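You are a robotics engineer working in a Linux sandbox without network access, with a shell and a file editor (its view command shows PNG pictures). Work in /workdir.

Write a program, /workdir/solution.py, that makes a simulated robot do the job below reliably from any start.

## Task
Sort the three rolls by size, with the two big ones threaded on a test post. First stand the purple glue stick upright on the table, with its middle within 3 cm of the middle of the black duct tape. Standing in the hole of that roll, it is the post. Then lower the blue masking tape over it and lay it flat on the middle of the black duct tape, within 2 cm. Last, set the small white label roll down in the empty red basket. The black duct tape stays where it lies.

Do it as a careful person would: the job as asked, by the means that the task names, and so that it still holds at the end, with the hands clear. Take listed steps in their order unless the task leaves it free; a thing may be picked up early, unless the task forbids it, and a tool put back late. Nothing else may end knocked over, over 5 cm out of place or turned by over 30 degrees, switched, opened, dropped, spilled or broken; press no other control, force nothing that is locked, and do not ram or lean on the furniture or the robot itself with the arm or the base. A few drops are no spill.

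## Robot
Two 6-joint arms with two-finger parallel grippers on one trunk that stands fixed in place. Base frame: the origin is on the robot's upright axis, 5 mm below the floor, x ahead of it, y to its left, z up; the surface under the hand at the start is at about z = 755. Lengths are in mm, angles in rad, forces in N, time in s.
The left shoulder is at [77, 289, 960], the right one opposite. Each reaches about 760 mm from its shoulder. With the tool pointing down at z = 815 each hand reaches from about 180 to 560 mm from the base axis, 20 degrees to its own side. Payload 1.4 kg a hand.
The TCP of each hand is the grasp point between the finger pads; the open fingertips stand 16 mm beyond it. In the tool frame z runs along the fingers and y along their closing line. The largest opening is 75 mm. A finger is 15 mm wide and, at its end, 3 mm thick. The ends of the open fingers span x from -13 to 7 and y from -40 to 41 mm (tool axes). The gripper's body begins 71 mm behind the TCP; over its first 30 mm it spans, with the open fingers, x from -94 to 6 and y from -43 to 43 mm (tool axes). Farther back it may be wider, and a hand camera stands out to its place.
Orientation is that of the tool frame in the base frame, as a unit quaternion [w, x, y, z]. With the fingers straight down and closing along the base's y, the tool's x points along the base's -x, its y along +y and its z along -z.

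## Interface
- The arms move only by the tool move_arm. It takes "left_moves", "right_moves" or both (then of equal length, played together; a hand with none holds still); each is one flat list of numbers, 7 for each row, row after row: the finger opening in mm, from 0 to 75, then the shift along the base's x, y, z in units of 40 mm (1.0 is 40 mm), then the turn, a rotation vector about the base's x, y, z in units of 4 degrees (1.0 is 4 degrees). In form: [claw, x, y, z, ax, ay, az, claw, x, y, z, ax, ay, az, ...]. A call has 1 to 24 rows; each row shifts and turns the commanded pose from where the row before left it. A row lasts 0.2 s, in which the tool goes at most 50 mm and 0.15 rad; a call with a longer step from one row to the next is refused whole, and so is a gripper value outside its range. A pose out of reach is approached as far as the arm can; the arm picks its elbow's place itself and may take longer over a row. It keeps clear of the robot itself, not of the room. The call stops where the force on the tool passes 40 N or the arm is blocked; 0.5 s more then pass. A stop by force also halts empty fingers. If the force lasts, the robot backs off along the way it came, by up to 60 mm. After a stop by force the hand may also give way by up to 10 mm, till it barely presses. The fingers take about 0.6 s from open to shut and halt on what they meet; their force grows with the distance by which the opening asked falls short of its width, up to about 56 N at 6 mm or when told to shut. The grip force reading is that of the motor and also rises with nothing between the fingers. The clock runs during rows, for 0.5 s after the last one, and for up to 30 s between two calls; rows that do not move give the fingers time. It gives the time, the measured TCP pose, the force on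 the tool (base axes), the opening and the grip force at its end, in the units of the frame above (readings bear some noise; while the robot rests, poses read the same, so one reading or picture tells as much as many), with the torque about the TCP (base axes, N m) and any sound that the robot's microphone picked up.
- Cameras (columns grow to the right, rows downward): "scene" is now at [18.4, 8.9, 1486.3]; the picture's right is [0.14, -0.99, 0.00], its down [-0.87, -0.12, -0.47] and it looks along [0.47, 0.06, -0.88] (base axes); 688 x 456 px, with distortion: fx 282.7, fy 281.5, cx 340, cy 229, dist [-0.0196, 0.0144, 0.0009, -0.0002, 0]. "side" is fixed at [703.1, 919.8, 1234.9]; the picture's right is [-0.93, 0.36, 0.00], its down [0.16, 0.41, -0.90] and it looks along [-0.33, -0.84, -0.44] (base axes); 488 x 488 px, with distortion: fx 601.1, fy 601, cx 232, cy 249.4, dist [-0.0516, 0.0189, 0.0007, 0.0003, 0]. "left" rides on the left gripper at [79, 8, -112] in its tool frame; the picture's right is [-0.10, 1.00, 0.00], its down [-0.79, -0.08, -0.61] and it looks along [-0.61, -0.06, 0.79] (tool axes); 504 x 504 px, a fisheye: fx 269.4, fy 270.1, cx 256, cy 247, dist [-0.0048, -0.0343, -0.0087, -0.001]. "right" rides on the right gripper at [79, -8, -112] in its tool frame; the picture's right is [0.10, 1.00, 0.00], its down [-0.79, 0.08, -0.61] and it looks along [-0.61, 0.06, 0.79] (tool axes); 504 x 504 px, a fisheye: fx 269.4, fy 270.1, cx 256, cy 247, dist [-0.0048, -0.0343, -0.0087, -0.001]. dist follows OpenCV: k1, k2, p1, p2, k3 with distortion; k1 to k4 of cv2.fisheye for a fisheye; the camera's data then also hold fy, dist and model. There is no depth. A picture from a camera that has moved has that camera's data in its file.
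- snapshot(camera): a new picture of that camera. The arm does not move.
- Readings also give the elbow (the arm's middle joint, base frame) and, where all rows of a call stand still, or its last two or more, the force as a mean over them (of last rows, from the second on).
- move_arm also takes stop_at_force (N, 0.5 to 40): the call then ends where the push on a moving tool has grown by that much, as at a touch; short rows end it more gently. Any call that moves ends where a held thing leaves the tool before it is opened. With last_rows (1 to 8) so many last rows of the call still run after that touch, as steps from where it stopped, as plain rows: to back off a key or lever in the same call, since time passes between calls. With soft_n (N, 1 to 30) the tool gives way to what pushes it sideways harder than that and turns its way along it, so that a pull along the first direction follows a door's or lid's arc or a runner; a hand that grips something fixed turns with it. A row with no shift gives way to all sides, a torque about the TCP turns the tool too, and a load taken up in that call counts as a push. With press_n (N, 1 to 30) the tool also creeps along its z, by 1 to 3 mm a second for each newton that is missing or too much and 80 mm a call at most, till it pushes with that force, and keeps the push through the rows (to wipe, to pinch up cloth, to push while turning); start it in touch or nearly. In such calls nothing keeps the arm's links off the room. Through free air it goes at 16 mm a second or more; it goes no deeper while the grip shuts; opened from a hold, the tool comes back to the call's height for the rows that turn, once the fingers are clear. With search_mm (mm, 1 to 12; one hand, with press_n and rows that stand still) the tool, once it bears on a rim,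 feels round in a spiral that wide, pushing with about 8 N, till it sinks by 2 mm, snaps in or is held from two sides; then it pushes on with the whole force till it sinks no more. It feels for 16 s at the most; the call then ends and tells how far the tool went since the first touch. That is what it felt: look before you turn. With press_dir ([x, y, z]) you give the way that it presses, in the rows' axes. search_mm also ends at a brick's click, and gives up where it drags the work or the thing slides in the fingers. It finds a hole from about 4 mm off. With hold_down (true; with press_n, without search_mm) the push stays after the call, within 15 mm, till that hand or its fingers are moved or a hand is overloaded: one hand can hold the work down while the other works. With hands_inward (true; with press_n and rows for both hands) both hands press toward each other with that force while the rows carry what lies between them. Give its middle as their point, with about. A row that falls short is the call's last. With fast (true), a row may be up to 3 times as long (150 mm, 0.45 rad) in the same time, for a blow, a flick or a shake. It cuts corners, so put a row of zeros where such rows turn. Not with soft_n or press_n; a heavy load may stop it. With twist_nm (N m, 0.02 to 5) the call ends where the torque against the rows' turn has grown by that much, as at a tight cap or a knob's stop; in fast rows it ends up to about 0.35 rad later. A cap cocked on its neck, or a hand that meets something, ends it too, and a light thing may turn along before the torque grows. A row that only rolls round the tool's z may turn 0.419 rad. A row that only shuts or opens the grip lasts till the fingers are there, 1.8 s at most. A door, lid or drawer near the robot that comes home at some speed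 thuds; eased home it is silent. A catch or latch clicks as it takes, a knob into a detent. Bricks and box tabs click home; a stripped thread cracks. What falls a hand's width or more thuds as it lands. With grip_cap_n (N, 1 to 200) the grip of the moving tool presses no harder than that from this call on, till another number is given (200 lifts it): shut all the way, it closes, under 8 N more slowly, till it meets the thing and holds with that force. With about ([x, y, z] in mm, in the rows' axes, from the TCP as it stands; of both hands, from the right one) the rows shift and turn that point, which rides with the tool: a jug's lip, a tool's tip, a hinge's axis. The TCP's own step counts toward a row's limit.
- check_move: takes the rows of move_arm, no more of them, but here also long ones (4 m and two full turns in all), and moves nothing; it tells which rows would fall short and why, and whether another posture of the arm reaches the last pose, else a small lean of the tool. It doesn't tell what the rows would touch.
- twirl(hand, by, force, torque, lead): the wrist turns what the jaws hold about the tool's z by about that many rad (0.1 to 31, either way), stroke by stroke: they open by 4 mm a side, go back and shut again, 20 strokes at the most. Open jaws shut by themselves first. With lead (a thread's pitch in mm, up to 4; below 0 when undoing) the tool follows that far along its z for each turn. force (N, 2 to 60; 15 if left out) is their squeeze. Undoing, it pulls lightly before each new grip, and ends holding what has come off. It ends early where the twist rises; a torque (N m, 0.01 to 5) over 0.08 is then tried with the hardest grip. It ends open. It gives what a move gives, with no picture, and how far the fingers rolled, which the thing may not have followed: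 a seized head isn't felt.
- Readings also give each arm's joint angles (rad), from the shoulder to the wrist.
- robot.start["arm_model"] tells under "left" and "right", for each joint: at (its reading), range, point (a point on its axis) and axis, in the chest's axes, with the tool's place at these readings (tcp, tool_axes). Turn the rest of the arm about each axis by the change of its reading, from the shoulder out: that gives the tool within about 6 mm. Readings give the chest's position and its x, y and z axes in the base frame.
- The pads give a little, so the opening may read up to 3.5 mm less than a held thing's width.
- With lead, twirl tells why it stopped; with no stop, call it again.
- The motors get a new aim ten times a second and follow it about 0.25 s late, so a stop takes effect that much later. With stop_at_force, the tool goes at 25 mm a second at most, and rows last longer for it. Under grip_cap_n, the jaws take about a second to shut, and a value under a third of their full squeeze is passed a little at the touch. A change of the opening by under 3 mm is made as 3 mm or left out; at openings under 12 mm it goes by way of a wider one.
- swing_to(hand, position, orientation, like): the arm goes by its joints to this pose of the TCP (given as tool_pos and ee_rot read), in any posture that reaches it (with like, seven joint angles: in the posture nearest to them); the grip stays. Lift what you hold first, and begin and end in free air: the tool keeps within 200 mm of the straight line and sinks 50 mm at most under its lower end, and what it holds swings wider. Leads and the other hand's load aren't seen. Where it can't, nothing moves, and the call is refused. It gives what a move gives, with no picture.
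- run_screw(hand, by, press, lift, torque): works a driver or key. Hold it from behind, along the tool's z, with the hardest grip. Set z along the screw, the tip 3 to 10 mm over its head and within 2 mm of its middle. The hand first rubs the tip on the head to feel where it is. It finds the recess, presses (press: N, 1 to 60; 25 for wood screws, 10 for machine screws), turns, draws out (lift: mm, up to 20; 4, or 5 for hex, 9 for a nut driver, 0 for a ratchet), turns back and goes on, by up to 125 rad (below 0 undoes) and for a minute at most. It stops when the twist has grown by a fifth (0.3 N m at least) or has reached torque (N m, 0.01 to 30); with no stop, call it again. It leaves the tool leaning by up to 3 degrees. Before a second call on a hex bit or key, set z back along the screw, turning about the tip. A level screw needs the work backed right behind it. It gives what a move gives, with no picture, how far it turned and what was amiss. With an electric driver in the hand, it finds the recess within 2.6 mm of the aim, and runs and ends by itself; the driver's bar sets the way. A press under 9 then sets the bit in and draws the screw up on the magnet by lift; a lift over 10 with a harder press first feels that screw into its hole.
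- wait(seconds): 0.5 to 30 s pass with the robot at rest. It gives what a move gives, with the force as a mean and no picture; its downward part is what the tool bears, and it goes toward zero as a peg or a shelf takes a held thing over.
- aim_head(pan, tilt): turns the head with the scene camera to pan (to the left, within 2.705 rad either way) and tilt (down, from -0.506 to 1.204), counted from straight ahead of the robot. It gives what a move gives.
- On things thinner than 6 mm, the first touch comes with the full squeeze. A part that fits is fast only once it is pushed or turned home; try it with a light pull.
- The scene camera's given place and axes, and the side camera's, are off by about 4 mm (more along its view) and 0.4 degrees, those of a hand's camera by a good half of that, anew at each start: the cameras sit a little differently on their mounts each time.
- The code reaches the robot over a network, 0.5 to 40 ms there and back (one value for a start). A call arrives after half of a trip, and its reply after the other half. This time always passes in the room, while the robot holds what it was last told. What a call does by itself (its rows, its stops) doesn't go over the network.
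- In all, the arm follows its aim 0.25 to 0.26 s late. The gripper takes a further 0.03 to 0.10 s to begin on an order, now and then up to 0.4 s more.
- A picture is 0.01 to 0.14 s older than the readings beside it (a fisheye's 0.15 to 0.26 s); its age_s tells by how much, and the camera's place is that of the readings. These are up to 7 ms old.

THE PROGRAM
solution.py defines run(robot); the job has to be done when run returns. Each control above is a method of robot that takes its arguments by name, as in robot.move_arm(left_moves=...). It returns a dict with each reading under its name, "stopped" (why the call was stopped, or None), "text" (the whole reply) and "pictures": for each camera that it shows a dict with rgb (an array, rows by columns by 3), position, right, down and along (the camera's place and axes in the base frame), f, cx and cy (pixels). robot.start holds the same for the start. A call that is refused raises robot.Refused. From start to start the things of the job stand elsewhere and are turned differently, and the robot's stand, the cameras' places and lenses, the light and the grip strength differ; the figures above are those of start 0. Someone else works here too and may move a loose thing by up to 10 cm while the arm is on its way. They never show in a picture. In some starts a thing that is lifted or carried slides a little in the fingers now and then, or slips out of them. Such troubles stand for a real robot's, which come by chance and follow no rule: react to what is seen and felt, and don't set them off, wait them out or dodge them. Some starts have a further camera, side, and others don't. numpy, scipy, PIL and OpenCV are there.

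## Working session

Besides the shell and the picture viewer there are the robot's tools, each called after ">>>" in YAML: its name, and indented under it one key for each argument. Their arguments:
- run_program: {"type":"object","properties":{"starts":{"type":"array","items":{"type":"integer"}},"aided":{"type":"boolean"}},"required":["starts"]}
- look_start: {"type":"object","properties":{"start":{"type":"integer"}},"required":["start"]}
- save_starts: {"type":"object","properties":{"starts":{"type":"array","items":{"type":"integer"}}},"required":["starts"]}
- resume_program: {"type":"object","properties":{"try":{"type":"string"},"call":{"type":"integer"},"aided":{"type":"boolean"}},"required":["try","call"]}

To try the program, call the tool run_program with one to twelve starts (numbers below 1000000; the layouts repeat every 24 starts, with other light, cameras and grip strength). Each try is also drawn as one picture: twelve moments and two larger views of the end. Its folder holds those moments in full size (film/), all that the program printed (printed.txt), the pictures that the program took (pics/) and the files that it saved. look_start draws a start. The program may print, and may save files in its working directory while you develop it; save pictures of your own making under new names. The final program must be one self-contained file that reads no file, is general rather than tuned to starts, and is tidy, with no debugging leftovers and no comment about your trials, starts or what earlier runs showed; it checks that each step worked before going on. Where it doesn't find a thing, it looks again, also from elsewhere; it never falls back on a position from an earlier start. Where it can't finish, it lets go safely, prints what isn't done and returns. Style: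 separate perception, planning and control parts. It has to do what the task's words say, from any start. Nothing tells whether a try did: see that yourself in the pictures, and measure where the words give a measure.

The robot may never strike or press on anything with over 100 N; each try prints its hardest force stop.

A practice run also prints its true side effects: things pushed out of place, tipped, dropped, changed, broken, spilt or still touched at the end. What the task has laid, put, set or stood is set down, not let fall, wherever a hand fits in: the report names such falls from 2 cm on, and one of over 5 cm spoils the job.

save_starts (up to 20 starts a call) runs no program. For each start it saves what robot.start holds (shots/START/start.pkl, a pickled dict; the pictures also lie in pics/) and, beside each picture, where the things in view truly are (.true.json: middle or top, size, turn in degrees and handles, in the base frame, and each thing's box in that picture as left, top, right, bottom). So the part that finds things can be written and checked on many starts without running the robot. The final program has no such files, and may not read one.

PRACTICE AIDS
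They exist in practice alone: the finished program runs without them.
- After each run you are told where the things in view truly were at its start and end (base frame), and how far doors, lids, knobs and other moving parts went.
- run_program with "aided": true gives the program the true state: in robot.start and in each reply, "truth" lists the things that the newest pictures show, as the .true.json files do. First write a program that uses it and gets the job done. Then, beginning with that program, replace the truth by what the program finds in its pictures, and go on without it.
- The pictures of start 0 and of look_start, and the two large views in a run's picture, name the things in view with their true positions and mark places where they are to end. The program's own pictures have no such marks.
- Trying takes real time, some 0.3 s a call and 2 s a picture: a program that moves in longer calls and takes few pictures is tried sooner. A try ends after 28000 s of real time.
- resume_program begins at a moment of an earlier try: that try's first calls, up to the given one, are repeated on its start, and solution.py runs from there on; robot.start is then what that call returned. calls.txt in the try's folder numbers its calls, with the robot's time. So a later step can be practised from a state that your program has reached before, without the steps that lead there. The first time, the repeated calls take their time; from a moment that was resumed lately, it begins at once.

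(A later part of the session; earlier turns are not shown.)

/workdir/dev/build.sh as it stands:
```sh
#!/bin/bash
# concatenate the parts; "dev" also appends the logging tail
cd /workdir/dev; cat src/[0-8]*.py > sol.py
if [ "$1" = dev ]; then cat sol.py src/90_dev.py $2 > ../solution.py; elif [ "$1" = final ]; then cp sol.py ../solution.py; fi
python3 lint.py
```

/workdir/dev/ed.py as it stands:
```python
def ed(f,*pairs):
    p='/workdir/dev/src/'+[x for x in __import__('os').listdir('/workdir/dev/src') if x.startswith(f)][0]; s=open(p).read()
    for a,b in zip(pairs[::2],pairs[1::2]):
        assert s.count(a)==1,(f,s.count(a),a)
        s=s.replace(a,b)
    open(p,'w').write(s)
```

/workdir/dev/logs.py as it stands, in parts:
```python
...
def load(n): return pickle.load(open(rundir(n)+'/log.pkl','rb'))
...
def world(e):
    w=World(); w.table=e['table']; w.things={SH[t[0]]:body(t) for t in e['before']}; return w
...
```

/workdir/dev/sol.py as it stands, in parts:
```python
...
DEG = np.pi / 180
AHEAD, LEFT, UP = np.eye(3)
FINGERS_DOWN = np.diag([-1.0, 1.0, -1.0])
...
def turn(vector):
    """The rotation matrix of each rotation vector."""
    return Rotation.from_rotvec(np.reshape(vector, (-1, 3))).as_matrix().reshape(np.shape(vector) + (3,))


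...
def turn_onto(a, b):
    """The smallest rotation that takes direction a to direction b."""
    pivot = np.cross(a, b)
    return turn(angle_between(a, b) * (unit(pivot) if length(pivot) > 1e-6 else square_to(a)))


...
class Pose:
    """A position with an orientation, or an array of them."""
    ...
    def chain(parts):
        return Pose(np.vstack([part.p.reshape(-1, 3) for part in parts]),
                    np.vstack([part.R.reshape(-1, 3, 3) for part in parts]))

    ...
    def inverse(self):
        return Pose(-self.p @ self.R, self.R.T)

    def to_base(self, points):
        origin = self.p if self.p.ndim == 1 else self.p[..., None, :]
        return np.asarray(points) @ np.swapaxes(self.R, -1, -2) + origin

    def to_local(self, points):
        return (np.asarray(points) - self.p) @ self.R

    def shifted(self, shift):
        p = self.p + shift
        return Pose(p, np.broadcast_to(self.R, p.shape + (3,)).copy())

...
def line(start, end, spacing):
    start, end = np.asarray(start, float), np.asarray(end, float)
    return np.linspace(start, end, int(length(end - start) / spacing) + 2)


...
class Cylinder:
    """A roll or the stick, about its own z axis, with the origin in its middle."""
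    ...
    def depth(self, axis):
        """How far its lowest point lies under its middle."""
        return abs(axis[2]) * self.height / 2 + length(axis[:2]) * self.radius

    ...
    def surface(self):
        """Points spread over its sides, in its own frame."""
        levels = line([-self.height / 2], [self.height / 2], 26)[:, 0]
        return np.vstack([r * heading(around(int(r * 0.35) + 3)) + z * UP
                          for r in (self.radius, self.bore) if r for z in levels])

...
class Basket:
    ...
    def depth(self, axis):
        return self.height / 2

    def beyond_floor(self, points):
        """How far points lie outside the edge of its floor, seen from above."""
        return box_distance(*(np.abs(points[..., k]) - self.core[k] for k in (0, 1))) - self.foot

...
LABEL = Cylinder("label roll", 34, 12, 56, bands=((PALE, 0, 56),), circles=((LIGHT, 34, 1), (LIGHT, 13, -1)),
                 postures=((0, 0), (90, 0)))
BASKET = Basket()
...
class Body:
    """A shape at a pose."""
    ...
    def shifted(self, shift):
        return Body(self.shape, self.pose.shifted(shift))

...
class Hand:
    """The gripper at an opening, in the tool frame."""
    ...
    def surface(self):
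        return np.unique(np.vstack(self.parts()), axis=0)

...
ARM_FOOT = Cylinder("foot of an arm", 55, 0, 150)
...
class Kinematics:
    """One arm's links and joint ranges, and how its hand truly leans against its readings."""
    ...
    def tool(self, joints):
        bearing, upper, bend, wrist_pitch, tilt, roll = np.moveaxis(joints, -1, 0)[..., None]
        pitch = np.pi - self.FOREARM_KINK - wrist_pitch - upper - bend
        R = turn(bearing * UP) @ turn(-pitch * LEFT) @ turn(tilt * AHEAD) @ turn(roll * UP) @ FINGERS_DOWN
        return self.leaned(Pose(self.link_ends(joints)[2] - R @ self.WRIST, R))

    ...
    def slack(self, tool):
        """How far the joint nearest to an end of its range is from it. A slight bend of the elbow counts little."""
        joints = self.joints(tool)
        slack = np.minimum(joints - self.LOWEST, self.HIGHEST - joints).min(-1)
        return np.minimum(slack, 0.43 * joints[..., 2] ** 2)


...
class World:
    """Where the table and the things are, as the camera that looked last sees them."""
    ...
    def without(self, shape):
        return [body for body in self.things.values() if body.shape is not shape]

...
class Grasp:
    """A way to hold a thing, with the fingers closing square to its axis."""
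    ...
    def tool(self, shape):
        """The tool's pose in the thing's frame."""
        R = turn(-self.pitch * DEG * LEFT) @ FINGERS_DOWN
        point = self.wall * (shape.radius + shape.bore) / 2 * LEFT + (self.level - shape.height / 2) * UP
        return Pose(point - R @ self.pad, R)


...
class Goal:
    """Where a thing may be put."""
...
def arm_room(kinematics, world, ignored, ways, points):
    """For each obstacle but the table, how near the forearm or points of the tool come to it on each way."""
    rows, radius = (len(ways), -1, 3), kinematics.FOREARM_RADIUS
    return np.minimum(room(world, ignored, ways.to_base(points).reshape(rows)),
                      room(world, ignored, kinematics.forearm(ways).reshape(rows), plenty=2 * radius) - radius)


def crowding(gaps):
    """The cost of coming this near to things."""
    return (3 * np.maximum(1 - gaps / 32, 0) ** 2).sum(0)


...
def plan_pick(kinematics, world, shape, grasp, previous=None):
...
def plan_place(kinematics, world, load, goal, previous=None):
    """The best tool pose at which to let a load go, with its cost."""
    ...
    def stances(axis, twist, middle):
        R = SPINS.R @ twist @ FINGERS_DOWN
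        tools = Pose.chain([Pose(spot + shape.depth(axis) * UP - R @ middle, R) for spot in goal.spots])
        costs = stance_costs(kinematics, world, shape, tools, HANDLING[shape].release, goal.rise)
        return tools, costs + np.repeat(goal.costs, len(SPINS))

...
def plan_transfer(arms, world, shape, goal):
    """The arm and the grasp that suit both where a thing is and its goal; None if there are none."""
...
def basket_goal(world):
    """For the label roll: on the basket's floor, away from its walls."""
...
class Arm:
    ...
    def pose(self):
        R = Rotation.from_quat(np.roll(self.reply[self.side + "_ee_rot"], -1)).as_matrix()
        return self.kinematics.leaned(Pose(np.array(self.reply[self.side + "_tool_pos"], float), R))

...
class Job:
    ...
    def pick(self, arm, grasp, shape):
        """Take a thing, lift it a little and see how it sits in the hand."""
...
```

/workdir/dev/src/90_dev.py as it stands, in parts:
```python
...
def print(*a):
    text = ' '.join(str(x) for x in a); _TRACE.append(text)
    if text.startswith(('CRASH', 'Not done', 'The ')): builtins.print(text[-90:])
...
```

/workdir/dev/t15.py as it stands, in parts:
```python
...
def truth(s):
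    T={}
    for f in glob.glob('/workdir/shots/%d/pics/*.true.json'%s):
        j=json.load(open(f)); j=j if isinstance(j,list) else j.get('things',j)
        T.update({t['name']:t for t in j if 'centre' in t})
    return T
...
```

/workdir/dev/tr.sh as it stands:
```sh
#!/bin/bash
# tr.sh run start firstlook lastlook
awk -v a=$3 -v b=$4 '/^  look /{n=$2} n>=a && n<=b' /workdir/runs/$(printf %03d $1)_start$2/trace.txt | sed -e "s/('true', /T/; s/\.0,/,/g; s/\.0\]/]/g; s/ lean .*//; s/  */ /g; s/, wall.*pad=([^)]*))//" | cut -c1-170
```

>>> run_program:
  starts: [29,74,66,2408,31,33,170,35]
  aided: true

```text
start 29: the program ran to its end; ended at 218 s after 184 calls; force stops 0; side effects: none; picture: runs/030_start29/film.png
truly, at the start (base frame, mm): glue stick middle [447.0, 183.0, 793.0], turned -51.0 degrees; sorting table top [462.0, 264.0, 751.0], turned -51.0 degrees; masking tape middle [332.0, -23.0, 764.0], turned -118.0 degrees; duct tape middle [530.0, 145.0, 775.0], turned -51.0 degrees; spare label roll middle [197.0, 160.0, 779.0], turned -14.0 degrees; spare basket top [346.0, 507.0, 757.0], turned -24.0 degrees; spare basket middle [346.0, 508.0, 813.0], turned -24.0 degrees; glue stick cap middle [447.0, 183.0, 831.0], turned -51.0 degrees; right drawer of the table middle [513.0, -80.0, 656.0], slid to 0.0 (shut 0.0, open 310.0)
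truly, at the end (base frame, mm): glue stick middle [532.0, 144.0, 793.0], turned -51.0 degrees; sorting table top [462.0, 264.0, 751.0], turned -51.0 degrees; masking tape middle [532.0, 140.0, 812.0], turned -93.0 degrees; duct tape middle [530.0, 145.0, 775.0], turned -51.0 degrees; spare label roll middle [197.0, 160.0, 779.0], turned -14.0 degrees; spare basket top [346.0, 507.0, 757.0], turned -24.0 degrees; spare basket middle [346.0, 508.0, 813.0], turned -24.0 degrees; left drawer of the table middle [139.0, 390.0, 656.0], slid to 0.0 (shut 0.0, open 310.0)
truly, parts that move: right drawer of the table slides from 0 (shut) to 310 (open) mm: 0 at the start, 0 to 0 on the way, 0 at the end; left drawer of the table slides from 0 (shut) to 310 (open) mm: 0 at the start, 0 to 0 on the way, 0 at the end
Not done: set the label roll in the basket.

start 74: the program ran to its end; ended at 838 s after 782 calls; force stops 0; side effects: none; picture: runs/030_start74/film.png
truly, at the start (base frame, mm): glue stick middle [592.0, -24.0, 795.0], turned -93.0 degrees; sorting table top [657.0, 18.0, 753.0], turned -93.0 degrees; masking tape middle [364.0, -100.0, 766.0], turned 34.0 degrees; duct tape middle [630.0, -156.0, 777.0], turned -93.0 degrees; spare label roll middle [370.0, 257.0, 781.0], turned -137.0 degrees; spare basket top [761.0, 236.0, 757.0], turned -72.0 degrees; glue stick cap middle [592.0, -24.0, 833.0], turned -93.0 degrees; right drawer of the table middle [466.0, -272.0, 658.0], slid to 0.0 (shut 0.0, open 310.0); left drawer of the table middle [499.0, 327.0, 658.0], slid to 0.0 (shut 0.0, open 310.0)
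truly, at the end (base frame, mm): glue stick middle [632.0, -157.0, 795.0], turned -109.0 degrees; sorting table top [657.0, 18.0, 753.0], turned -93.0 degrees; masking tape middle [640.0, -154.0, 814.0], turned 2.0 degrees; duct tape middle [630.0, -156.0, 777.0], turned -93.0 degrees; spare label roll middle [673.0, 310.0, 785.0], turned -109.0 degrees; spare basket top [761.0, 236.0, 757.0], turned -72.0 degrees; right drawer of the table middle [466.0, -272.0, 658.0], slid to 0.0 (shut 0.0, open 310.0); left drawer of the table middle [499.0, 327.0, 658.0], slid to 0.0 (shut 0.0, open 310.0)
truly, parts that move: right drawer of the table slides from 0 (shut) to 310 (open) mm: 0 at the start, 0 to 0 on the way, 0 at the end; left drawer of the table slides from 0 (shut) to 310 (open) mm: 0 at the start, 0 to 0 on the way, 0 at the end
The job is done.

start 66: the program ran to its end; ended at 138 s after 133 calls; force stops 0; side effects: none; picture: runs/030_start66/film.png
truly, at the start (base frame, mm): glue stick middle [469.0, 106.0, 798.0], turned -90.0 degrees; masking tape middle [258.0, 135.0, 768.0], turned -160.0 degrees; duct tape middle [454.0, -38.0, 779.0], turned -90.0 degrees; spare label roll middle [299.0, 352.0, 783.0], turned 8.0 degrees; spare basket top [595.0, 496.0, 759.0], turned -1.0 degrees; glue stick cap middle [469.0, 106.0, 836.0], turned -90.0 degrees; spare basket middle [595.0, 496.0, 815.0], turned -1.0 degrees
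truly, at the end (base frame, mm): glue stick middle [457.0, -42.0, 798.0], turned -105.0 degrees; sorting table top [532.0, -49.0, 756.0], turned -90.0 degrees; masking tape middle [456.0, -39.0, 816.0], turned -116.0 degrees; duct tape middle [454.0, -38.0, 779.0], turned -90.0 degrees; spare label roll middle [545.0, 551.0, 787.0], turned 3.0 degrees; spare basket top [595.0, 496.0, 759.0], turned -1.0 degrees; spare basket middle [595.0, 496.0, 815.0], turned -1.0 degrees
The job is done.

start 2408: the program ran to its end; ended at 135 s after 118 calls; force stops 0; side effects: none; picture: runs/030_start2408/film.png
truly, at the start (base frame, mm): glue stick middle [516.0, -41.0, 791.0], turned -93.0 degrees; sorting table top [572.0, -149.0, 749.0], turned -93.0 degrees; masking tape middle [345.0, 20.0, 761.0], turned 88.0 degrees; duct tape middle [366.0, -205.0, 773.0], turned -93.0 degrees; spare label roll middle [245.0, 150.0, 777.0], turned 147.0 degrees; spare basket top [598.0, 314.0, 753.0], turned -28.0 degrees; glue stick cap middle [516.0, -41.0, 829.0], turned -93.0 degrees; left drawer of the table middle [415.0, 161.0, 654.0], slid to 0.0 (shut 0.0, open 310.0); spare basket middle [598.0, 314.0, 809.0], turned -28.0 degrees
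truly, at the end (base frame, mm): glue stick middle [373.0, -204.0, 791.0], turned -108.0 degrees; sorting table top [572.0, -149.0, 749.0], turned -93.0 degrees; masking tape middle [369.0, -206.0, 809.0], turned -5.0 degrees; duct tape middle [366.0, -205.0, 773.0], turned -93.0 degrees; spare label roll middle [605.0, 312.0, 781.0], turned -123.0 degrees; spare basket top [598.0, 314.0, 753.0], turned -28.0 degrees; glue stick cap middle [373.0, -204.0, 829.0], turned -108.0 degrees; spare basket middle [598.0, 314.0, 809.0], turned -28.0 degrees
truly, parts that move: left drawer of the table slides from 0 (shut) to 310 (open) mm: 0 at the start, 0 to 0 on the way, 0 at the end
The job is done.

start 31: the program ran to its end; ended at 138 s after 131 calls; force stops 0; side effects: none; picture: runs/030_start31/film.png
truly, at the start (base frame, mm): glue stick middle [592.0, -20.0, 797.0], turned -87.0 degrees; sorting table top [522.0, -44.0, 755.0], turned -87.0 degrees; masking tape middle [306.0, 55.0, 768.0], turned -172.0 degrees; duct tape middle [435.0, -125.0, 779.0], turned -87.0 degrees; spare label roll middle [423.0, 276.0, 783.0], turned 171.0 degrees; spare basket top [683.0, 304.0, 759.0], turned 93.0 degrees; glue stick cap middle [592.0, -20.0, 835.0], turned -87.0 degrees
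truly, at the end (base frame, mm): glue stick middle [439.0, -127.0, 797.0], turned -91.0 degrees; sorting table top [522.0, -44.0, 755.0], turned -87.0 degrees; masking tape middle [440.0, -123.0, 816.0], turned 160.0 degrees; duct tape middle [435.0, -125.0, 779.0], turned -87.0 degrees; spare label roll middle [618.0, 304.0, 787.0], turned 171.0 degrees; spare basket top [683.0, 304.0, 759.0], turned 93.0 degrees; glue stick cap middle [439.0, -127.0, 835.0], turned -91.0 degrees
The job is done.

start 33: the program ran to its end; ended at 143 s after 132 calls; force stops 0; side effects: none; picture: runs/030_start33/film.png
truly, at the start (base frame, mm): glue stick middle [448.0, -177.0, 785.0], turned -96.0 degrees; sorting table top [516.0, -123.0, 743.0], turned -96.0 degrees; masking tape middle [267.0, -146.0, 756.0], turned 97.0 degrees; duct tape middle [508.0, -295.0, 767.0], turned -96.0 degrees; spare label roll middle [260.0, 111.0, 771.0], turned 34.0 degrees; spare basket top [563.0, 162.0, 747.0], turned -72.0 degrees; glue stick cap middle [448.0, -177.0, 823.0], turned -96.0 degrees; spare basket middle [563.0, 162.0, 803.0], turned -72.0 degrees; left drawer of the table middle [371.0, 192.0, 648.0], slid to 0.0 (shut 0.0, open 310.0)
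truly, at the end (base frame, mm): glue stick middle [509.0, -296.0, 785.0], turned -111.0 degrees; sorting table top [516.0, -123.0, 743.0], turned -96.0 degrees; masking tape middle [512.0, -295.0, 804.0], turned -21.0 degrees; duct tape middle [508.0, -295.0, 767.0], turned -96.0 degrees; spare label roll middle [563.0, 119.0, 775.0], turned 78.0 degrees; spare basket top [563.0, 162.0, 747.0], turned -72.0 degrees; glue stick cap middle [509.0, -296.0, 823.0], turned -111.0 degrees; left drawer of the table middle [371.0, 192.0, 648.0], slid to 0.0 (shut 0.0, open 310.0)
truly, parts that move: left drawer of the table slides from 0 (shut) to 310 (open) mm: 0 at the start, 0 to 0 on the way, 0 at the end
The job is done.

start 170: the program ran to its end; ended at 340 s after 307 calls; force stops 0; side effects: none; picture: runs/030_start170/film.png
truly, at the start (base frame, mm): glue stick middle [592.0, -24.0, 802.0], turned -93.0 degrees; sorting table top [657.0, 18.0, 760.0], turned -93.0 degrees; masking tape middle [364.0, -100.0, 772.0], turned 34.0 degrees; duct tape middle [630.0, -156.0, 784.0], turned -93.0 degrees; spare label roll middle [370.0, 257.0, 788.0], turned -137.0 degrees; glue stick cap middle [592.0, -24.0, 840.0], turned -93.0 degrees; left drawer of the table middle [499.0, 327.0, 665.0], slid to 0.0 (shut 0.0, open 310.0)
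truly, at the end (base frame, mm): glue stick middle [634.0, -156.0, 802.0], turned -108.0 degrees; sorting table top [657.0, 18.0, 760.0], turned -93.0 degrees; masking tape middle [634.0, -153.0, 820.0], turned -9.0 degrees; duct tape middle [630.0, -156.0, 784.0], turned -93.0 degrees; spare label roll middle [672.0, 299.0, 792.0], turned -131.0 degrees; spare basket top [761.0, 236.0, 764.0], turned -72.0 degrees; right drawer of the table middle [466.0, -272.0, 665.0], slid to 0.0 (shut 0.0, open 310.0); left drawer of the table middle [499.0, 327.0, 665.0], slid to 0.0 (shut 0.0, open 310.0)
truly, parts that move: left drawer of the table slides from 0 (shut) to 310 (open) mm: 0 at the start, 0 to 0 on the way, 0 at the end; right drawer of the table slides from 0 (shut) to 310 (open) mm: 0 at the start, 0 to 0 on the way, 0 at the end
The job is done.

start 35: the program ran to its end; ended at 131 s after 117 calls; force stops 0; side effects: none; picture: runs/030_start35/film.png
truly, at the start (base frame, mm): glue stick middle [516.0, -135.0, 800.0], turned -93.0 degrees; sorting table top [501.0, -154.0, 758.0], turned -93.0 degrees; masking tape middle [314.0, -115.0, 771.0], turned 39.0 degrees; duct tape middle [592.0, -310.0, 782.0], turned -93.0 degrees; spare label roll middle [299.0, 157.0, 786.0], turned 112.0 degrees; spare basket top [580.0, 161.0, 762.0], turned 168.0 degrees; glue stick cap middle [516.0, -135.0, 838.0], turned -93.0 degrees; left drawer of the table middle [345.0, 156.0, 663.0], slid to 0.0 (shut 0.0, open 310.0); spare basket middle [580.0, 161.0, 818.0], turned 168.0 degrees
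truly, at the end (base frame, mm): glue stick middle [592.0, -312.0, 800.0], turned -108.0 degrees; sorting table top [501.0, -154.0, 758.0], turned -93.0 degrees; masking tape middle [599.0, -311.0, 819.0], turned -6.0 degrees; duct tape middle [592.0, -310.0, 782.0], turned -93.0 degrees; spare label roll middle [632.0, 145.0, 790.0], turned 157.0 degrees; spare basket top [580.0, 161.0, 762.0], turned 168.0 degrees; glue stick cap middle [592.0, -312.0, 838.0], turned -108.0 degrees
truly, parts that move: left drawer of the table slides from 0 (shut) to 310 (open) mm: 0 at the start, 0 to 0 on the way, 0 at the end
The job is done.
```

```bash
cd /workdir/dev && python3 sumr.py 30
```

```text
30.29 | glue@1:l,p20l70o60 G R | mask@13:l,p20l18o46 G slid(14.9,2.3) <masking tape slipped out of fingers.@17> SEEK mask@18 | mask@19:l,p20l18o46 G R | labe@29:l,p0l26o75 gone:labe@31l <label roll is not where it was.@31> | labe@32:l,p0l26o75 gone:labe@34l <label roll is not where it was.@34> | labe@35:l,p0l26o75 gone:labe@37l <label roll is not where it was.@37> | labe@38:l,p0l26o75 gone:labe@40l <label roll is not where it was.@40> | labe@41:l,p0l26o75 gone:labe@42l <label roll is not where it was.@42> <Not done: set the label roll in the basket.> <calls 184 looks 44 cpu 23>
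30.31 | glue@0:r,p40l70o60 G R | mask@10:r,p10l18o46 G R | labe@19:l,p36l44o75 G NOFIT R <The job is done.> <calls 131 looks 30 cpu 8>
30.33 | glue@0:r,p10l70o60 G R | mask@9:r,p10l18o46 G R | labe@18:l,p28l26o75 G R <The job is done.> <calls 132 looks 29 cpu 12>
30.35 | glue@0:r,p30l70o60 G R | mask@8:r,p20l18o46 G R | labe@17:l,p44l34o75 G R <The job is done.> <calls 117 looks 29 cpu 8>
30.66 | glue@0:l,p30l70o60 G R | mask@8:l,p20l18o46 G R | labe@16:l,p36l26o75 G R <The job is done.> <calls 133 looks 29 cpu 8>
30.74 | glue@0:r,p40l70o60 G R | mask@8:r,p40l18o46 G R | labe@20:l,p44l44o75 <label roll is not where it was.@22> | labe@23:l,p44l44o75 G aside R SEEK labe@32 | labe@33:l,p44l44o75 G slid(7.4,1.7) aside slid(7.4,1.1) R SEEK labe@43 | labe@44:l,p44l44o75 G <there is no room or reach for left hand.@52> aside R SEEK labe@57 | labe@58:l,p44l44o75 G aside R SEEK labe@67 | labe@68:l,p44l44o75 G <there is no room or reach for left hand.@74> aside R SEEK labe@79 | labe@80:l,p44l44o75 G aside R SEEK labe@92 | labe@93:l,p44l44o75 G aside R SEEK labe@101 | labe@102:l,p44l44o75 G aside R SEEK labe@111 | labe@112:l,p44l44o75 G aside R SEEK labe@123 | labe@124:l,p44l44o75 G slid(3.1,7.1) <there is no room or reach for left hand.@131> aside R SEEK labe@136 | labe@137:l,p44l44o75 G aside R SEEK labe@147 | labe@148:l,p44l44o75 G aside R SEEK labe@157 | labe@158:l,p44l44o75 G R <The job is done.> <calls 782 looks 171 cpu 51>
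30.170 | glue@0:r,p40l70o60 G R | mask@9:r,p40l18o46 G slid(10.9,3.9) R | labe@18:l,p44l44o75 gone:labe@19l <label roll is not where it was.@19> | labe@20:l,p44l44o75 G aside <something is under left hand.@26> aside slid(20.8,1.6) R SEEK labe@31 | labe@32:l,p44l44o75 G <label roll slipped out of fingers.@35> SEEK labe@36 | labe@37:l,p44l44o75 G aside R SEEK labe@45 | labe@46:l,p44l44o75 G aside R SEEK labe@55 | labe@56:l,p44l44o75 G slid(8.8,0.2) R <The job is done.> <calls 307 looks 68 cpu 23>
30.2408 | glue@0:r,p30l70o60 G R | mask@8:r,p10l18o46 G R | labe@16:l,p28l26o75 G R <The job is done.> <calls 118 looks 27 cpu 9>
```

```bash
cd /workdir/dev && ./tr.sh 30 74 26 29 | grep -v step_down | cut -c1-170;  grep 'in hand' ../runs/030_start74/trace.txt | tail -42 | awk 'NR%3==0' | cut -c1-60; grep lean ../runs/030_start74/trace.txt | tail -12 | cut -c1-170; cat > t24.py <<'E'
from logs import *
L=load('30.74'); w=world(L[21]); print(w.things[BASKET].pose.p, np.arctan2(*w.things[BASKET].pose.R[1::-1,0])/DEG)
k=Kinematics(np.array([57.,300,0])); k.lean=np.array([0,-4,0])*DEG
g=basket_goal(w)
for pitch in 20,28,36,44,50,56,64:
    row=[]
    for level in 26,34,44,48:
        G=Grasp(pitch,level,75); t,c=plan_place(k,w,Body(LABEL,G.tool(LABEL).inverse()),g); row.append('%5.1f pick %4.1f %s'%(c,plan_pick(k,w,LABEL,G)[1],t.p[:2].round() if c<99 else ''))
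    print(pitch,*row,sep=' | ')
E
python3 t24.py; python3 logs.py 30.74:166 30.74:167
```

```text
 look 26 call 111 left table 753.1 0.1s 
 label [400.2 176.6 782.3] ax [-0.6 0.3] q0.63 s1.00 T[396, 180, 781], 0)
 l settle call 121 to [395.5 177.8 799] by [0.5 0.0 -16.2] err [-2.1 1.3 -1.6] [0.0 0.5 -0] F [-2.5, -0.5, 4.3] w 75.0
 look 27 call 122 left table 754.3 0.0s 
 label [399.7 176.7 783.7] ax [1.9 -1] q0.76 s1.00 T[396, 180, 781], 0)
GRIP left
 l new call 124 to [393.9 178.9 856.1] by [0.0 0.0 58.9] err [-7.5 3.7 -11.2] [0.8 1.9 -0.2] F [-0.6, -0.1, -4.5] w 67.0
 in hand [5.0 -1.1 14.3] [-39.6 -0.3 -41.4] change 0.6 mm 0.1 deg
 look 28 call 125 left table 755.7 0.0s 
 label [391.7 179.6 830.9] ax [2.0 -0.9] q0.59 s1.00 held T[387, 183, 828], 2)
PLACE ('left', 'set the label roll on a free place', 67, 32.4)
 l line_up call 126 to [434.3 -71.8 857.5] by [47.9 -254.4 12.6] err [4.1 2.1 6.1] [-1.0 -0.5 0.5] F [-5.6, 5.5, -2.3] w 67.0
 l settle call 127 to [434.3 -71.8 857.5] by [-4.1 -2.1 -6.1] err [0.6 0.0 -0.8] [-0.1 0.2 -0] F [-1.4, 3.1, -0.3] w 67.0
 in hand [5.2 -1.3 13.3] [-41.7 -0.3 -39.3] change 1.0 mm 2.9 deg
 look 29 call 128 left table 755.7 0.0s 
 label [437.7 -76.8 843.7] ax [2.3 -2.1] q0.73 s1.00 held T[437, -67, 838], 1)
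 l settle call 129 to [434.6 -71.8 808.6] by [-0.3 0.0 -48.1] err [1.5 -1.0 3.6] [0.1 0.2 -0.2] F [-0.4, 0.9, 1.8] w 67.0
 in hand [5.1 -1.4 13.3] [-41.6 -0.3 -39.3] change 0.1 mm 0.1 deg
   in hand [5.1 -1.4 13.3] [-41.6 -0.3 -39.3] change 0.1 mm 
   in hand [8.0 1.3 13.3] [-41.0 -0.1 -40.0] change 0.1 mm 0
   in hand [9.6 0.0 14.9] [-40.4 -0.1 -40.6] change 0.0 mm 0
   in hand [8.0 -0.0 10.1] [-41.0 -0.2 -40.0] change 0.1 mm 
   in hand [11.0 0.1 13.7] [-41.1 -0.2 -39.9] change 2.3 mm 
   in hand [5.9 0.1 8.7] [-40.8 -0.3 -40.3] change 2.3 mm 2.
   in hand [11.1 -0.2 13.0] [-40.3 0.2 -40.8] change 3.6 mm 
   in hand [9.2 -1.0 15.9] [-41.2 0.7 -39.8] change 0.5 mm 0
   in hand [4.3 -1.3 16.3] [-41.1 -0.4 -39.9] change 0.5 mm 
   in hand [8.8 -0.7 15.6] [-35.7 0.8 -44.8] change 1.2 mm 5
   in hand [10.4 0.1 12.9] [-41.0 -0.2 -40.0] change 0.1 mm 
   in hand [7.0 -0.3 13.9] [-40.2 -0.1 -40.8] change 0.1 mm 
   in hand [5.0 1.6 13.5] [-40.6 -0.6 -40.4] change 0.1 mm 0
   in hand [13.6 0.0 13.3] [-40.4 -0.1 -40.6] change 0.1 mm 
    l settle     call 766 to [671.7 309.3 828.7] by [-0.4 -1.0 -7.4] err [-2.6 0.2 -5.4] [-0.2 0.3 0.3] F [-5.8, -0.9, -0.5] w 66.7 lean [-1.1 1.6]
    l step_down  call 769 to [670.0 309.0 820.8] by [0.9 -0.5 -2.5] err [-0.3 0.5 -0.4] [0.0 0.2 -0.1] F [-9.1, 0.5, 1.8] w 66.7 lean [-1.1 1.6]
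    l step_down  call 770 to [670.3 309.1 817.9] by [0.6 -0.4 -2.5] err [-1.3 0.5 0.6] [-0.0 0.2 0.0] F [-6.8, 0.2, 0.8] w 66.7 lean [-1.1 1.6]
    l step_down  call 771 to [669.9 309.0 816.0] by [0.9 -0.6 -2.5] err [-1.0 -0.0 -1.0] [0.1 0.3 0.0] F [-7.6, 1.1, -0.2] w 66.7 lean [-1.1 1.6]
    l step_down  call 772 to [669.8 308.6 812.5] by [0.9 -0.4 -2.5] err [0.5 -0.5 0.7] [-0.1 -0.0 -0.1] F [-13.0, 0.9, 0.4] w 66.7 lean [-1.1 1.6]
    l step_down  call 773 to [670.3 308.1 810.7] by [0.0 -0.0 -2.5] err [0.4 0.6 0.7] [0.1 0.0 0.1] F [-8.6, 0.7, 1.1] w 66.7 lean [-1.1 1.6]
    l step_down  call 774 to [670.7 308.7 808.9] by [0.0 0.0 -2.5] err [0.4 -0.1 0.9] [-0.1 -0.1 -0.0] F [2.1, -0.2, -1.7] w 66.7 lean [-1.1 1.6]
    l step_down  call 775 to [671.1 308.6 807.3] by [0.0 0.0 -2.5] err [0.6 0.8 1.3] [0.0 -0.3 0.0] F [-4.1, -0.1, 0.9] w 66.7 lean [-1.1 1.6]
    l step_down  call 776 to [671.7 309.4 806.1] by [0.0 0.0 -2.5] err [1.5 -0.5 2.9] [0.0 -0.4 0.0] F [-4.3, -0.2, 1.5] w 66.7 lean [-1.1 1.6]
    l rise       call 778 to [676.6 309.1 886.1] by [0.0 0.0 75.0] err [0.3 -0.2 -17.5] [0.1 1.0 -0.0] F [-2.7, 0.5, -2.7] w 75.0 lean [-1.1 1.6]
    l rise       call 780 to [676.9 308.9 892.6] by [0.0 0.0 24.0] err [0.8 -0.4 -0.3] [-0.1 -0.0 -0.1] F [-0.8, 0.6, -2.2] w 75.0 lean [-1.1 1.6]
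    l survey     call 781 to [250.0 450.0 990.0] by [-427.7 141.5 97.7] err [3.2 0.7 14.5] [-0.3 -2.3 -0.2] F [4.7, 1.3, 2.9] w 75.0 lean [-1.1 1.6]
[760.7 234.8 812.2] 108.35776922661715
20 |   inf pick  0.0  |   inf pick  0.0  |   inf pick  0.0  |   inf pick  0.0 
28 |   inf pick  0.0  |   inf pick  0.0  |   inf pick  0.0  |   inf pick  0.0 
36 |   inf pick  0.0  |   inf pick  0.0  |   inf pick  0.0  |   inf pick  0.0 
44 |   inf pick  0.0  |   inf pick  0.0  |   inf pick  0.0  |   4.9 pick  0.0 [666. 309.]
50 |   inf pick  1.1  |   inf pick  0.4  |   inf pick  0.1  |   inf pick  0.1 
56 |   inf pick  inf  |   inf pick  2.2  |   inf pick  1.0  |   inf pick  0.7 
64 |   inf pick  inf  |   inf pick  inf  |   inf pick  inf  |   inf pick  inf 
```

View /workdir/dev/a.png

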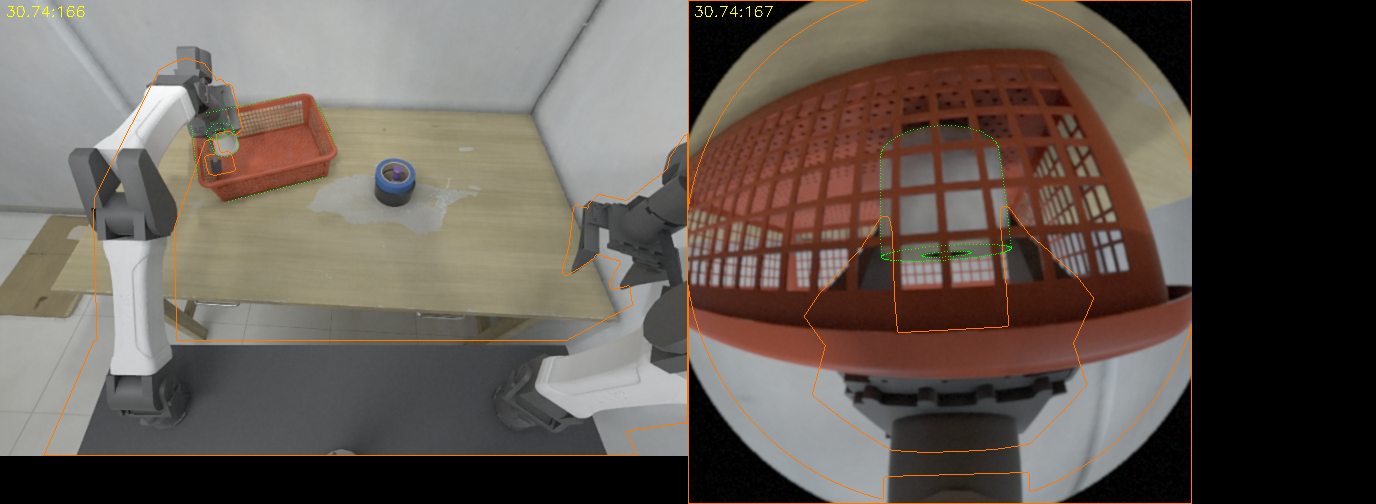

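```bash
cd /workdir/dev && cat > t24.py <<'E'
from logs import *
L=load('30.74'); w=world(L[21]); B=w.things[BASKET]
k=Kinematics(np.array([57.,300,0])); k.lean=np.array([-1,1.6,0])*DEG
hand=Hand(75).surface(); hand=hand[hand[:,2]<=0]
reach = BASKET.core + BASKET.foot - LABEL.radius - 8
spots=B.pose.to_base([(x,y,4-55) for x in np.linspace(-1,1,33)*reach[0] for y in np.linspace(-1,1,23)*reach[1]]); spots=spots[spots[:,0]<760]
for tilt in 0,12,-12,24:
  print('tilt',tilt)
  for pitch in 28,36,40,44,48,52,58:
    row=[]
    for level in 34,44:
        ld=Grasp(pitch-tilt,level,75).tool(LABEL).inverse(); axis=turn(-tilt*DEG*LEFT)@UP
        R=turn(np.arange(-60,61,7.5)[:,None]*DEG*UP)@turn_onto(FINGERS_DOWN@ld.axis,axis)@FINGERS_DOWN
        T=Pose.chain([Pose(s+LABEL.depth(axis)*UP-R@ld.p,R) for s in spots]); W=T[:,None].shifted(line(0*UP,142*UP,22))
        sl=k.slack(W).min(1)/DEG; ok=np.flatnonzero(sl>1.5)
        if not len(ok): row.append('none'); continue
        g=arm_room(k,w,LABEL,W[ok],hand).min(0); i=g.argmax()
        row.append('n%4d gap %4.1f slack %.1f at %s yaw %.0f'%((g>2).sum(),g[i],sl[ok[i]],T.p[ok[i]].round(),-60+7.5*(ok[i]%17)))
    print(pitch,*row,sep=' | ')
E
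python3 t24.py
```

```text
tilt 0
28 | none | none
36 | n   1 gap  3.8 slack 1.6 at [658. 307. 797.] yaw 15 | n   5 gap  8.8 slack 1.6 at [653. 298. 807.] yaw 15
40 | n   0 gap -1.4 slack 1.6 at [678. 274. 796.] yaw 8 | n  49 gap  7.1 slack 1.9 at [670. 295. 806.] yaw 15
44 | n   0 gap -1.0 slack 2.7 at [685. 251. 796.] yaw 15 | n   8 gap  2.4 slack 2.5 at [683. 258. 806.] yaw 15
48 | n   0 gap -2.2 slack 2.7 at [699. 184. 796.] yaw 0 | n   0 gap -1.4 slack 2.3 at [697. 239. 806.] yaw 15
52 | n   0 gap -0.9 slack 2.0 at [702. 175. 795.] yaw 15 | n   0 gap -1.8 slack 15.8 at [675. 308. 805.] yaw -22
58 | n   0 gap -3.2 slack 6.3 at [694. 258. 795.] yaw -45 | n   0 gap  0.5 slack 1.6 at [717. 155. 805.] yaw 15
tilt 12
28 | none | none
36 | n  10 gap  5.1 slack 1.6 at [655. 290. 803.] yaw 15 | n   2 gap  6.4 slack 1.8 at [650. 297. 813.] yaw 15
40 | n   7 gap  4.9 slack 1.8 at [672. 287. 803.] yaw 15 | n  45 gap 11.6 slack 2.1 at [667. 294. 812.] yaw 15
44 | n   0 gap  0.6 slack 2.2 at [684. 251. 802.] yaw 15 | n  80 gap  6.7 slack 2.6 at [682. 275. 812.] yaw 15
48 | n   0 gap -1.2 slack 1.8 at [698. 231. 802.] yaw 15 | n  21 gap  2.1 slack 2.5 at [694. 238. 812.] yaw 15
52 | n   0 gap -2.0 slack 8.9 at [687. 297. 802.] yaw -30 | n   0 gap -1.7 slack 2.7 at [704. 208. 811.] yaw 15
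58 | n   0 gap -2.5 slack 2.4 at [750. 347. 801.] yaw 8 | n   0 gap -2.2 slack 1.6 at [738. 204. 811.] yaw 8
tilt -12
28 | none | none
36 | n   5 gap  5.1 slack 1.8 at [655. 298. 803.] yaw 15 | n   4 gap  6.8 slack 1.5 at [654. 306. 813.] yaw 8
40 | n   9 gap  4.9 slack 2.1 at [672. 295. 803.] yaw 15 | n  42 gap 11.1 slack 2.4 at [666. 293. 812.] yaw 15
44 | n   0 gap  0.9 slack 2.6 at [684. 259. 802.] yaw 15 | n  97 gap  7.8 slack 1.8 at [683. 266. 812.] yaw 15
48 | n   0 gap -1.8 slack 2.0 at [696. 222. 802.] yaw 15 | n   0 gap  1.8 slack 2.8 at [693. 237. 812.] yaw 15
52 | n   0 gap -1.7 slack 2.3 at [699. 262. 802.] yaw 30 | n   0 gap -1.0 slack 2.1 at [708. 217. 811.] yaw 15
58 | n   0 gap -2.3 slack 2.7 at [703. 126. 801.] yaw 15 | n   0 gap -2.5 slack 8.3 at [676. 290. 811.] yaw -45
tilt 24
28 | none | none
36 | n   3 gap  6.5 slack 2.3 at [651. 297. 808.] yaw 15 | n   3 gap  5.3 slack 1.7 at [652. 307. 817.] yaw 8
40 | n  52 gap  7.4 slack 1.6 at [671. 287. 807.] yaw 15 | n  41 gap 14.5 slack 1.5 at [667. 286. 816.] yaw 15
44 | n  25 gap  2.7 slack 2.6 at [687. 261. 807.] yaw 8 | n 132 gap 10.7 slack 1.9 at [681. 266. 816.] yaw 15
48 | n   0 gap  1.1 slack 1.6 at [697. 231. 806.] yaw 15 | n 144 gap  4.7 slack 1.9 at [696. 247. 816.] yaw 15
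52 | n   0 gap -1.9 slack 16.6 at [687. 311. 806.] yaw 0 | n   0 gap  1.1 slack 2.3 at [706. 217. 815.] yaw 15
58 | n   0 gap  0.9 slack 2.2 at [714. 155. 806.] yaw 15 | n   0 gap -1.7 slack 26.9 at [669. 326. 815.] yaw 22
```

```bash
cd /workdir/dev && cp sol.py sol_old.py && python3 - <<'E'
from ed import ed
ed('30','''    exact: bool = True      # it has to stand, with its place in the camera's view; else it may even lie
''','''    exact: bool = True      # it has to stand, with its place in the camera's view; else it may even lie
    tilts: tuple = (0,)     # degrees by which it may lean as it touches down
''',
'''    tools, costs = stances(UP, turn_onto(hanging, UP), load.pose.p)
''','''    axes = turn(np.outer(goal.tilts, DEG * LEFT)) @ UP
    tools, costs = zip(*(stances(axis, turn_onto(hanging, axis), load.pose.p) for axis in axes))
    tools, costs = Pose.chain(tools), np.ravel(costs + np.abs(goal.tilts)[:, None] / 8)
''',
'''    spots = np.array([(x * reach[0], y * reach[1], BASKET.floor - BASKET.height / 2)
                      for x in (-1, -0.85, -0.45, 0, 0.45, 0.85, 1) for y in (-1, -0.8, 0, 0.8, 1)])
    costs = crowding(-BASKET.beyond_floor(spots)[None] - LABEL.radius)
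    return Goal(world.things[BASKET].pose.to_base(spots), costs, rise=BASKET.height + 32, play=7, exact=False)
''','''    pose, floor = world.things[BASKET].pose, BASKET.floor - BASKET.height / 2
    spots = pose.to_base([(x, y, floor) for x, y in product(*(line([-r], [r], 12)[:, 0] for r in reach))])
    away = np.linalg.norm((spots[:, None] - ARM_FEET)[..., :2], axis=-1).min(1)
    spots = spots[away.argsort()[:max((away < 640).sum(), 1)]]
    spots = spots[::len(spots) // 80 + 1]
    costs = crowding(-BASKET.beyond_floor(pose.to_local(spots))[None] - LABEL.radius)
    return Goal(spots, costs, rise=BASKET.height + 32, play=7, exact=False,
                tilts=(0, 5, -5, 11, -11) if away.min() > 500 else (0,))
''',
'''    posts = [Body(ARM_FOOT, Pose(np.array([60, y, 930.0]))) for y in (300, -300)]
    bodies = world.without(ignored) + posts
''','''    bodies = world.without(ignored) + [Body(ARM_FOOT, Pose(middle)) for middle in ARM_FEET]
''','(0, 10, 20, 28, 36, 44) for level','(0, 10, 20, 28, 35, 40, 45) for level')
ed('00','''ARM_FOOT = Cylinder("foot of an arm", 55, 0, 150)
''','''ARM_FOOT = Cylinder("foot of an arm", 55, 0, 150)
ARM_FEET = np.array([(60.0, 300.0, 930.0), (60.0, -300.0, 930.0)])
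''')
E
./build.sh; cat > t25.py <<'E'
import sol,sol_old,numpy as np,time,glob,t15,types
from multiprocessing import Pool
def one(s):
    T=t15.truth(s); out='%d'%s
    b=T.get('spare basket')
    if s==74: b={'centre':[761,236,813],'turn':-72}
    if not b or 'spare label roll' not in T: return None
    ang=[v for k,v in b.items() if 'turn' in k or 'yaw' in k][0]
    for m in sol_old,sol:
        w=m.World(); w.table=b['centre'][2]-60
        w.things[m.BASKET]=m.Body(m.BASKET,m.Pose(np.r_[b['centre'][:2],w.table+55.],m.turn(ang*m.DEG*m.UP)))
        w.things[m.LABEL]=m.Body(m.LABEL,m.Pose(np.r_[T['spare label roll']['centre'][:2],w.table+28.]))
        arms=[types.SimpleNamespace(kinematics=m.Kinematics(np.array([57.,y,0]))) for y in (300,-300)]
        t=time.process_time(); c=m.plan_transfer(arms,w,m.LABEL,m.basket_goal(w)); t=time.process_time()-t
        if not c: out+=' | none'; continue
        k,g=c[0].kinematics,c[1]; r=np.random.default_rng(0); C=[]; B=w.things[m.BASKET]
        for i in range(13):
            f=i>0; k.lean=f*r.normal(0,2,3)*m.DEG*(1,1,0); w.things[m.BASKET]=B.shifted(f*(r.normal(0,6,3))*(1,1,0))
            G=m.Grasp(g.pitch+f*r.normal(0,3),g.level+f*r.normal(1,3),75,pad=(-3+f*r.normal(0,3),0,4))
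            C.append(m.plan_place(k,w,m.Body(m.LABEL,G.tool(m.LABEL).inverse()),m.basket_goal(w))[1])
        out+=' | p%dl%d c%.1f med %.1f inf %d %.0fs'%(g.pitch,g.level,C[0],np.median(C),np.isinf(C).sum(),t)
    return out+' '+str(np.round(b['centre'][:2]))
if __name__=='__main__':
    S=sorted(int(d.split('/')[-1]) for d in glob.glob('/workdir/shots/*')); pick={}
    for s in S:
        T=t15.truth(s)
        if 'spare basket' in T and 'spare label roll' in T: pick.setdefault(tuple(np.round(np.array(T['spare basket']['centre'][:2])/15)),s)
    for o in Pool(2).map(one,[74,*pick.values()],1): print(o)
E
python3 t25.py
```

```text
74 | p44l44 c3.0 med inf inf 7 0s | p40l44 c3.6 med 3.2 inf 0 3s [761 236]
0 | p36l26 c0.6 med 0.5 inf 0 1s | p45l34 c0.0 med 0.1 inf 0 2s [634. 264.]
1 | p20l34 c2.3 med 2.3 inf 1 0s | p28l34 c1.8 med 2.2 inf 0 2s [685. 245.]
2 | p36l44 c1.6 med 1.7 inf 0 0s | p35l44 c1.5 med 1.6 inf 0 5s [709. 188.]
3 | p44l26 c0.8 med 0.7 inf 0 1s | p45l26 c0.7 med 0.8 inf 0 3s [652. 259.]
4 | p44l34 c0.0 med 0.0 inf 0 0s | p45l34 c0.0 med 0.0 inf 0 0s [556. 162.]
5 | p44l26 c0.3 med 0.3 inf 0 1s | p40l26 c0.3 med 0.3 inf 0 2s [599. 113.]
7 | p36l44 c1.5 med 1.6 inf 0 0s | p35l44 c1.3 med 1.3 inf 0 6s [683. 304.]
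9 | p28l26 c0.2 med 0.3 inf 0 1s | p20l26 c0.2 med 0.2 inf 0 1s [563. 162.]
10 | p44l34 c0.0 med 0.0 inf 0 1s | p20l26 c0.2 med 0.3 inf 0 1s [592. 416.]
11 | p44l34 c0.0 med 0.0 inf 0 0s | p40l34 c0.0 med 0.0 inf 0 0s [580. 161.]
12 | p20l34 c1.2 med 1.4 inf 0 1s | p20l34 c1.2 med 1.3 inf 0 3s [627. 326.]
13 | p20l34 c1.2 med 1.3 inf 1 1s | p28l44 c0.6 med 0.7 inf 0 2s [636. 349.]
14 | p0l26 c0.8 med 0.6 inf 0 0s | p0l26 c0.7 med 0.5 inf 0 1s [581. 348.]
16 | p44l26 c0.4 med 0.5 inf 0 1s | p45l26 c0.4 med 0.7 inf 0 2s [650. 178.]
17 | p44l26 c0.5 med 0.6 inf 0 1s | p45l34 c0.1 med 0.2 inf 0 2s [650. 352.]
18 | p28l26 c0.1 med 0.1 inf 0 0s | p10l26 c0.1 med 0.2 inf 0 1s [545. 496.]
19 | p36l26 c0.4 med 0.4 inf 0 1s | p20l26 c0.4 med 0.4 inf 0 2s [582. 301.]
29 | p0l26 c0.0 med 0.0 inf 0 0s | p0l26 c0.0 med 0.0 inf 0 1s [346. 508.]
54 | p36l44 c2.5 med 2.3 inf 1 0s | p35l44 c2.2 med 2.0 inf 0 4s [689.  67.]
66 | p36l26 c0.5 med 0.5 inf 0 1s | p40l26 c0.3 med 0.3 inf 0 2s [595. 496.]
111 | p20l34 c2.0 med 2.0 inf 0 1s | p45l26 c1.1 med 1.0 inf 0 2s [670. 182.]
2408 | p28l26 c0.2 med 0.3 inf 0 1s | p28l26 c0.2 med 0.2 inf 0 1s [598. 314.]
```

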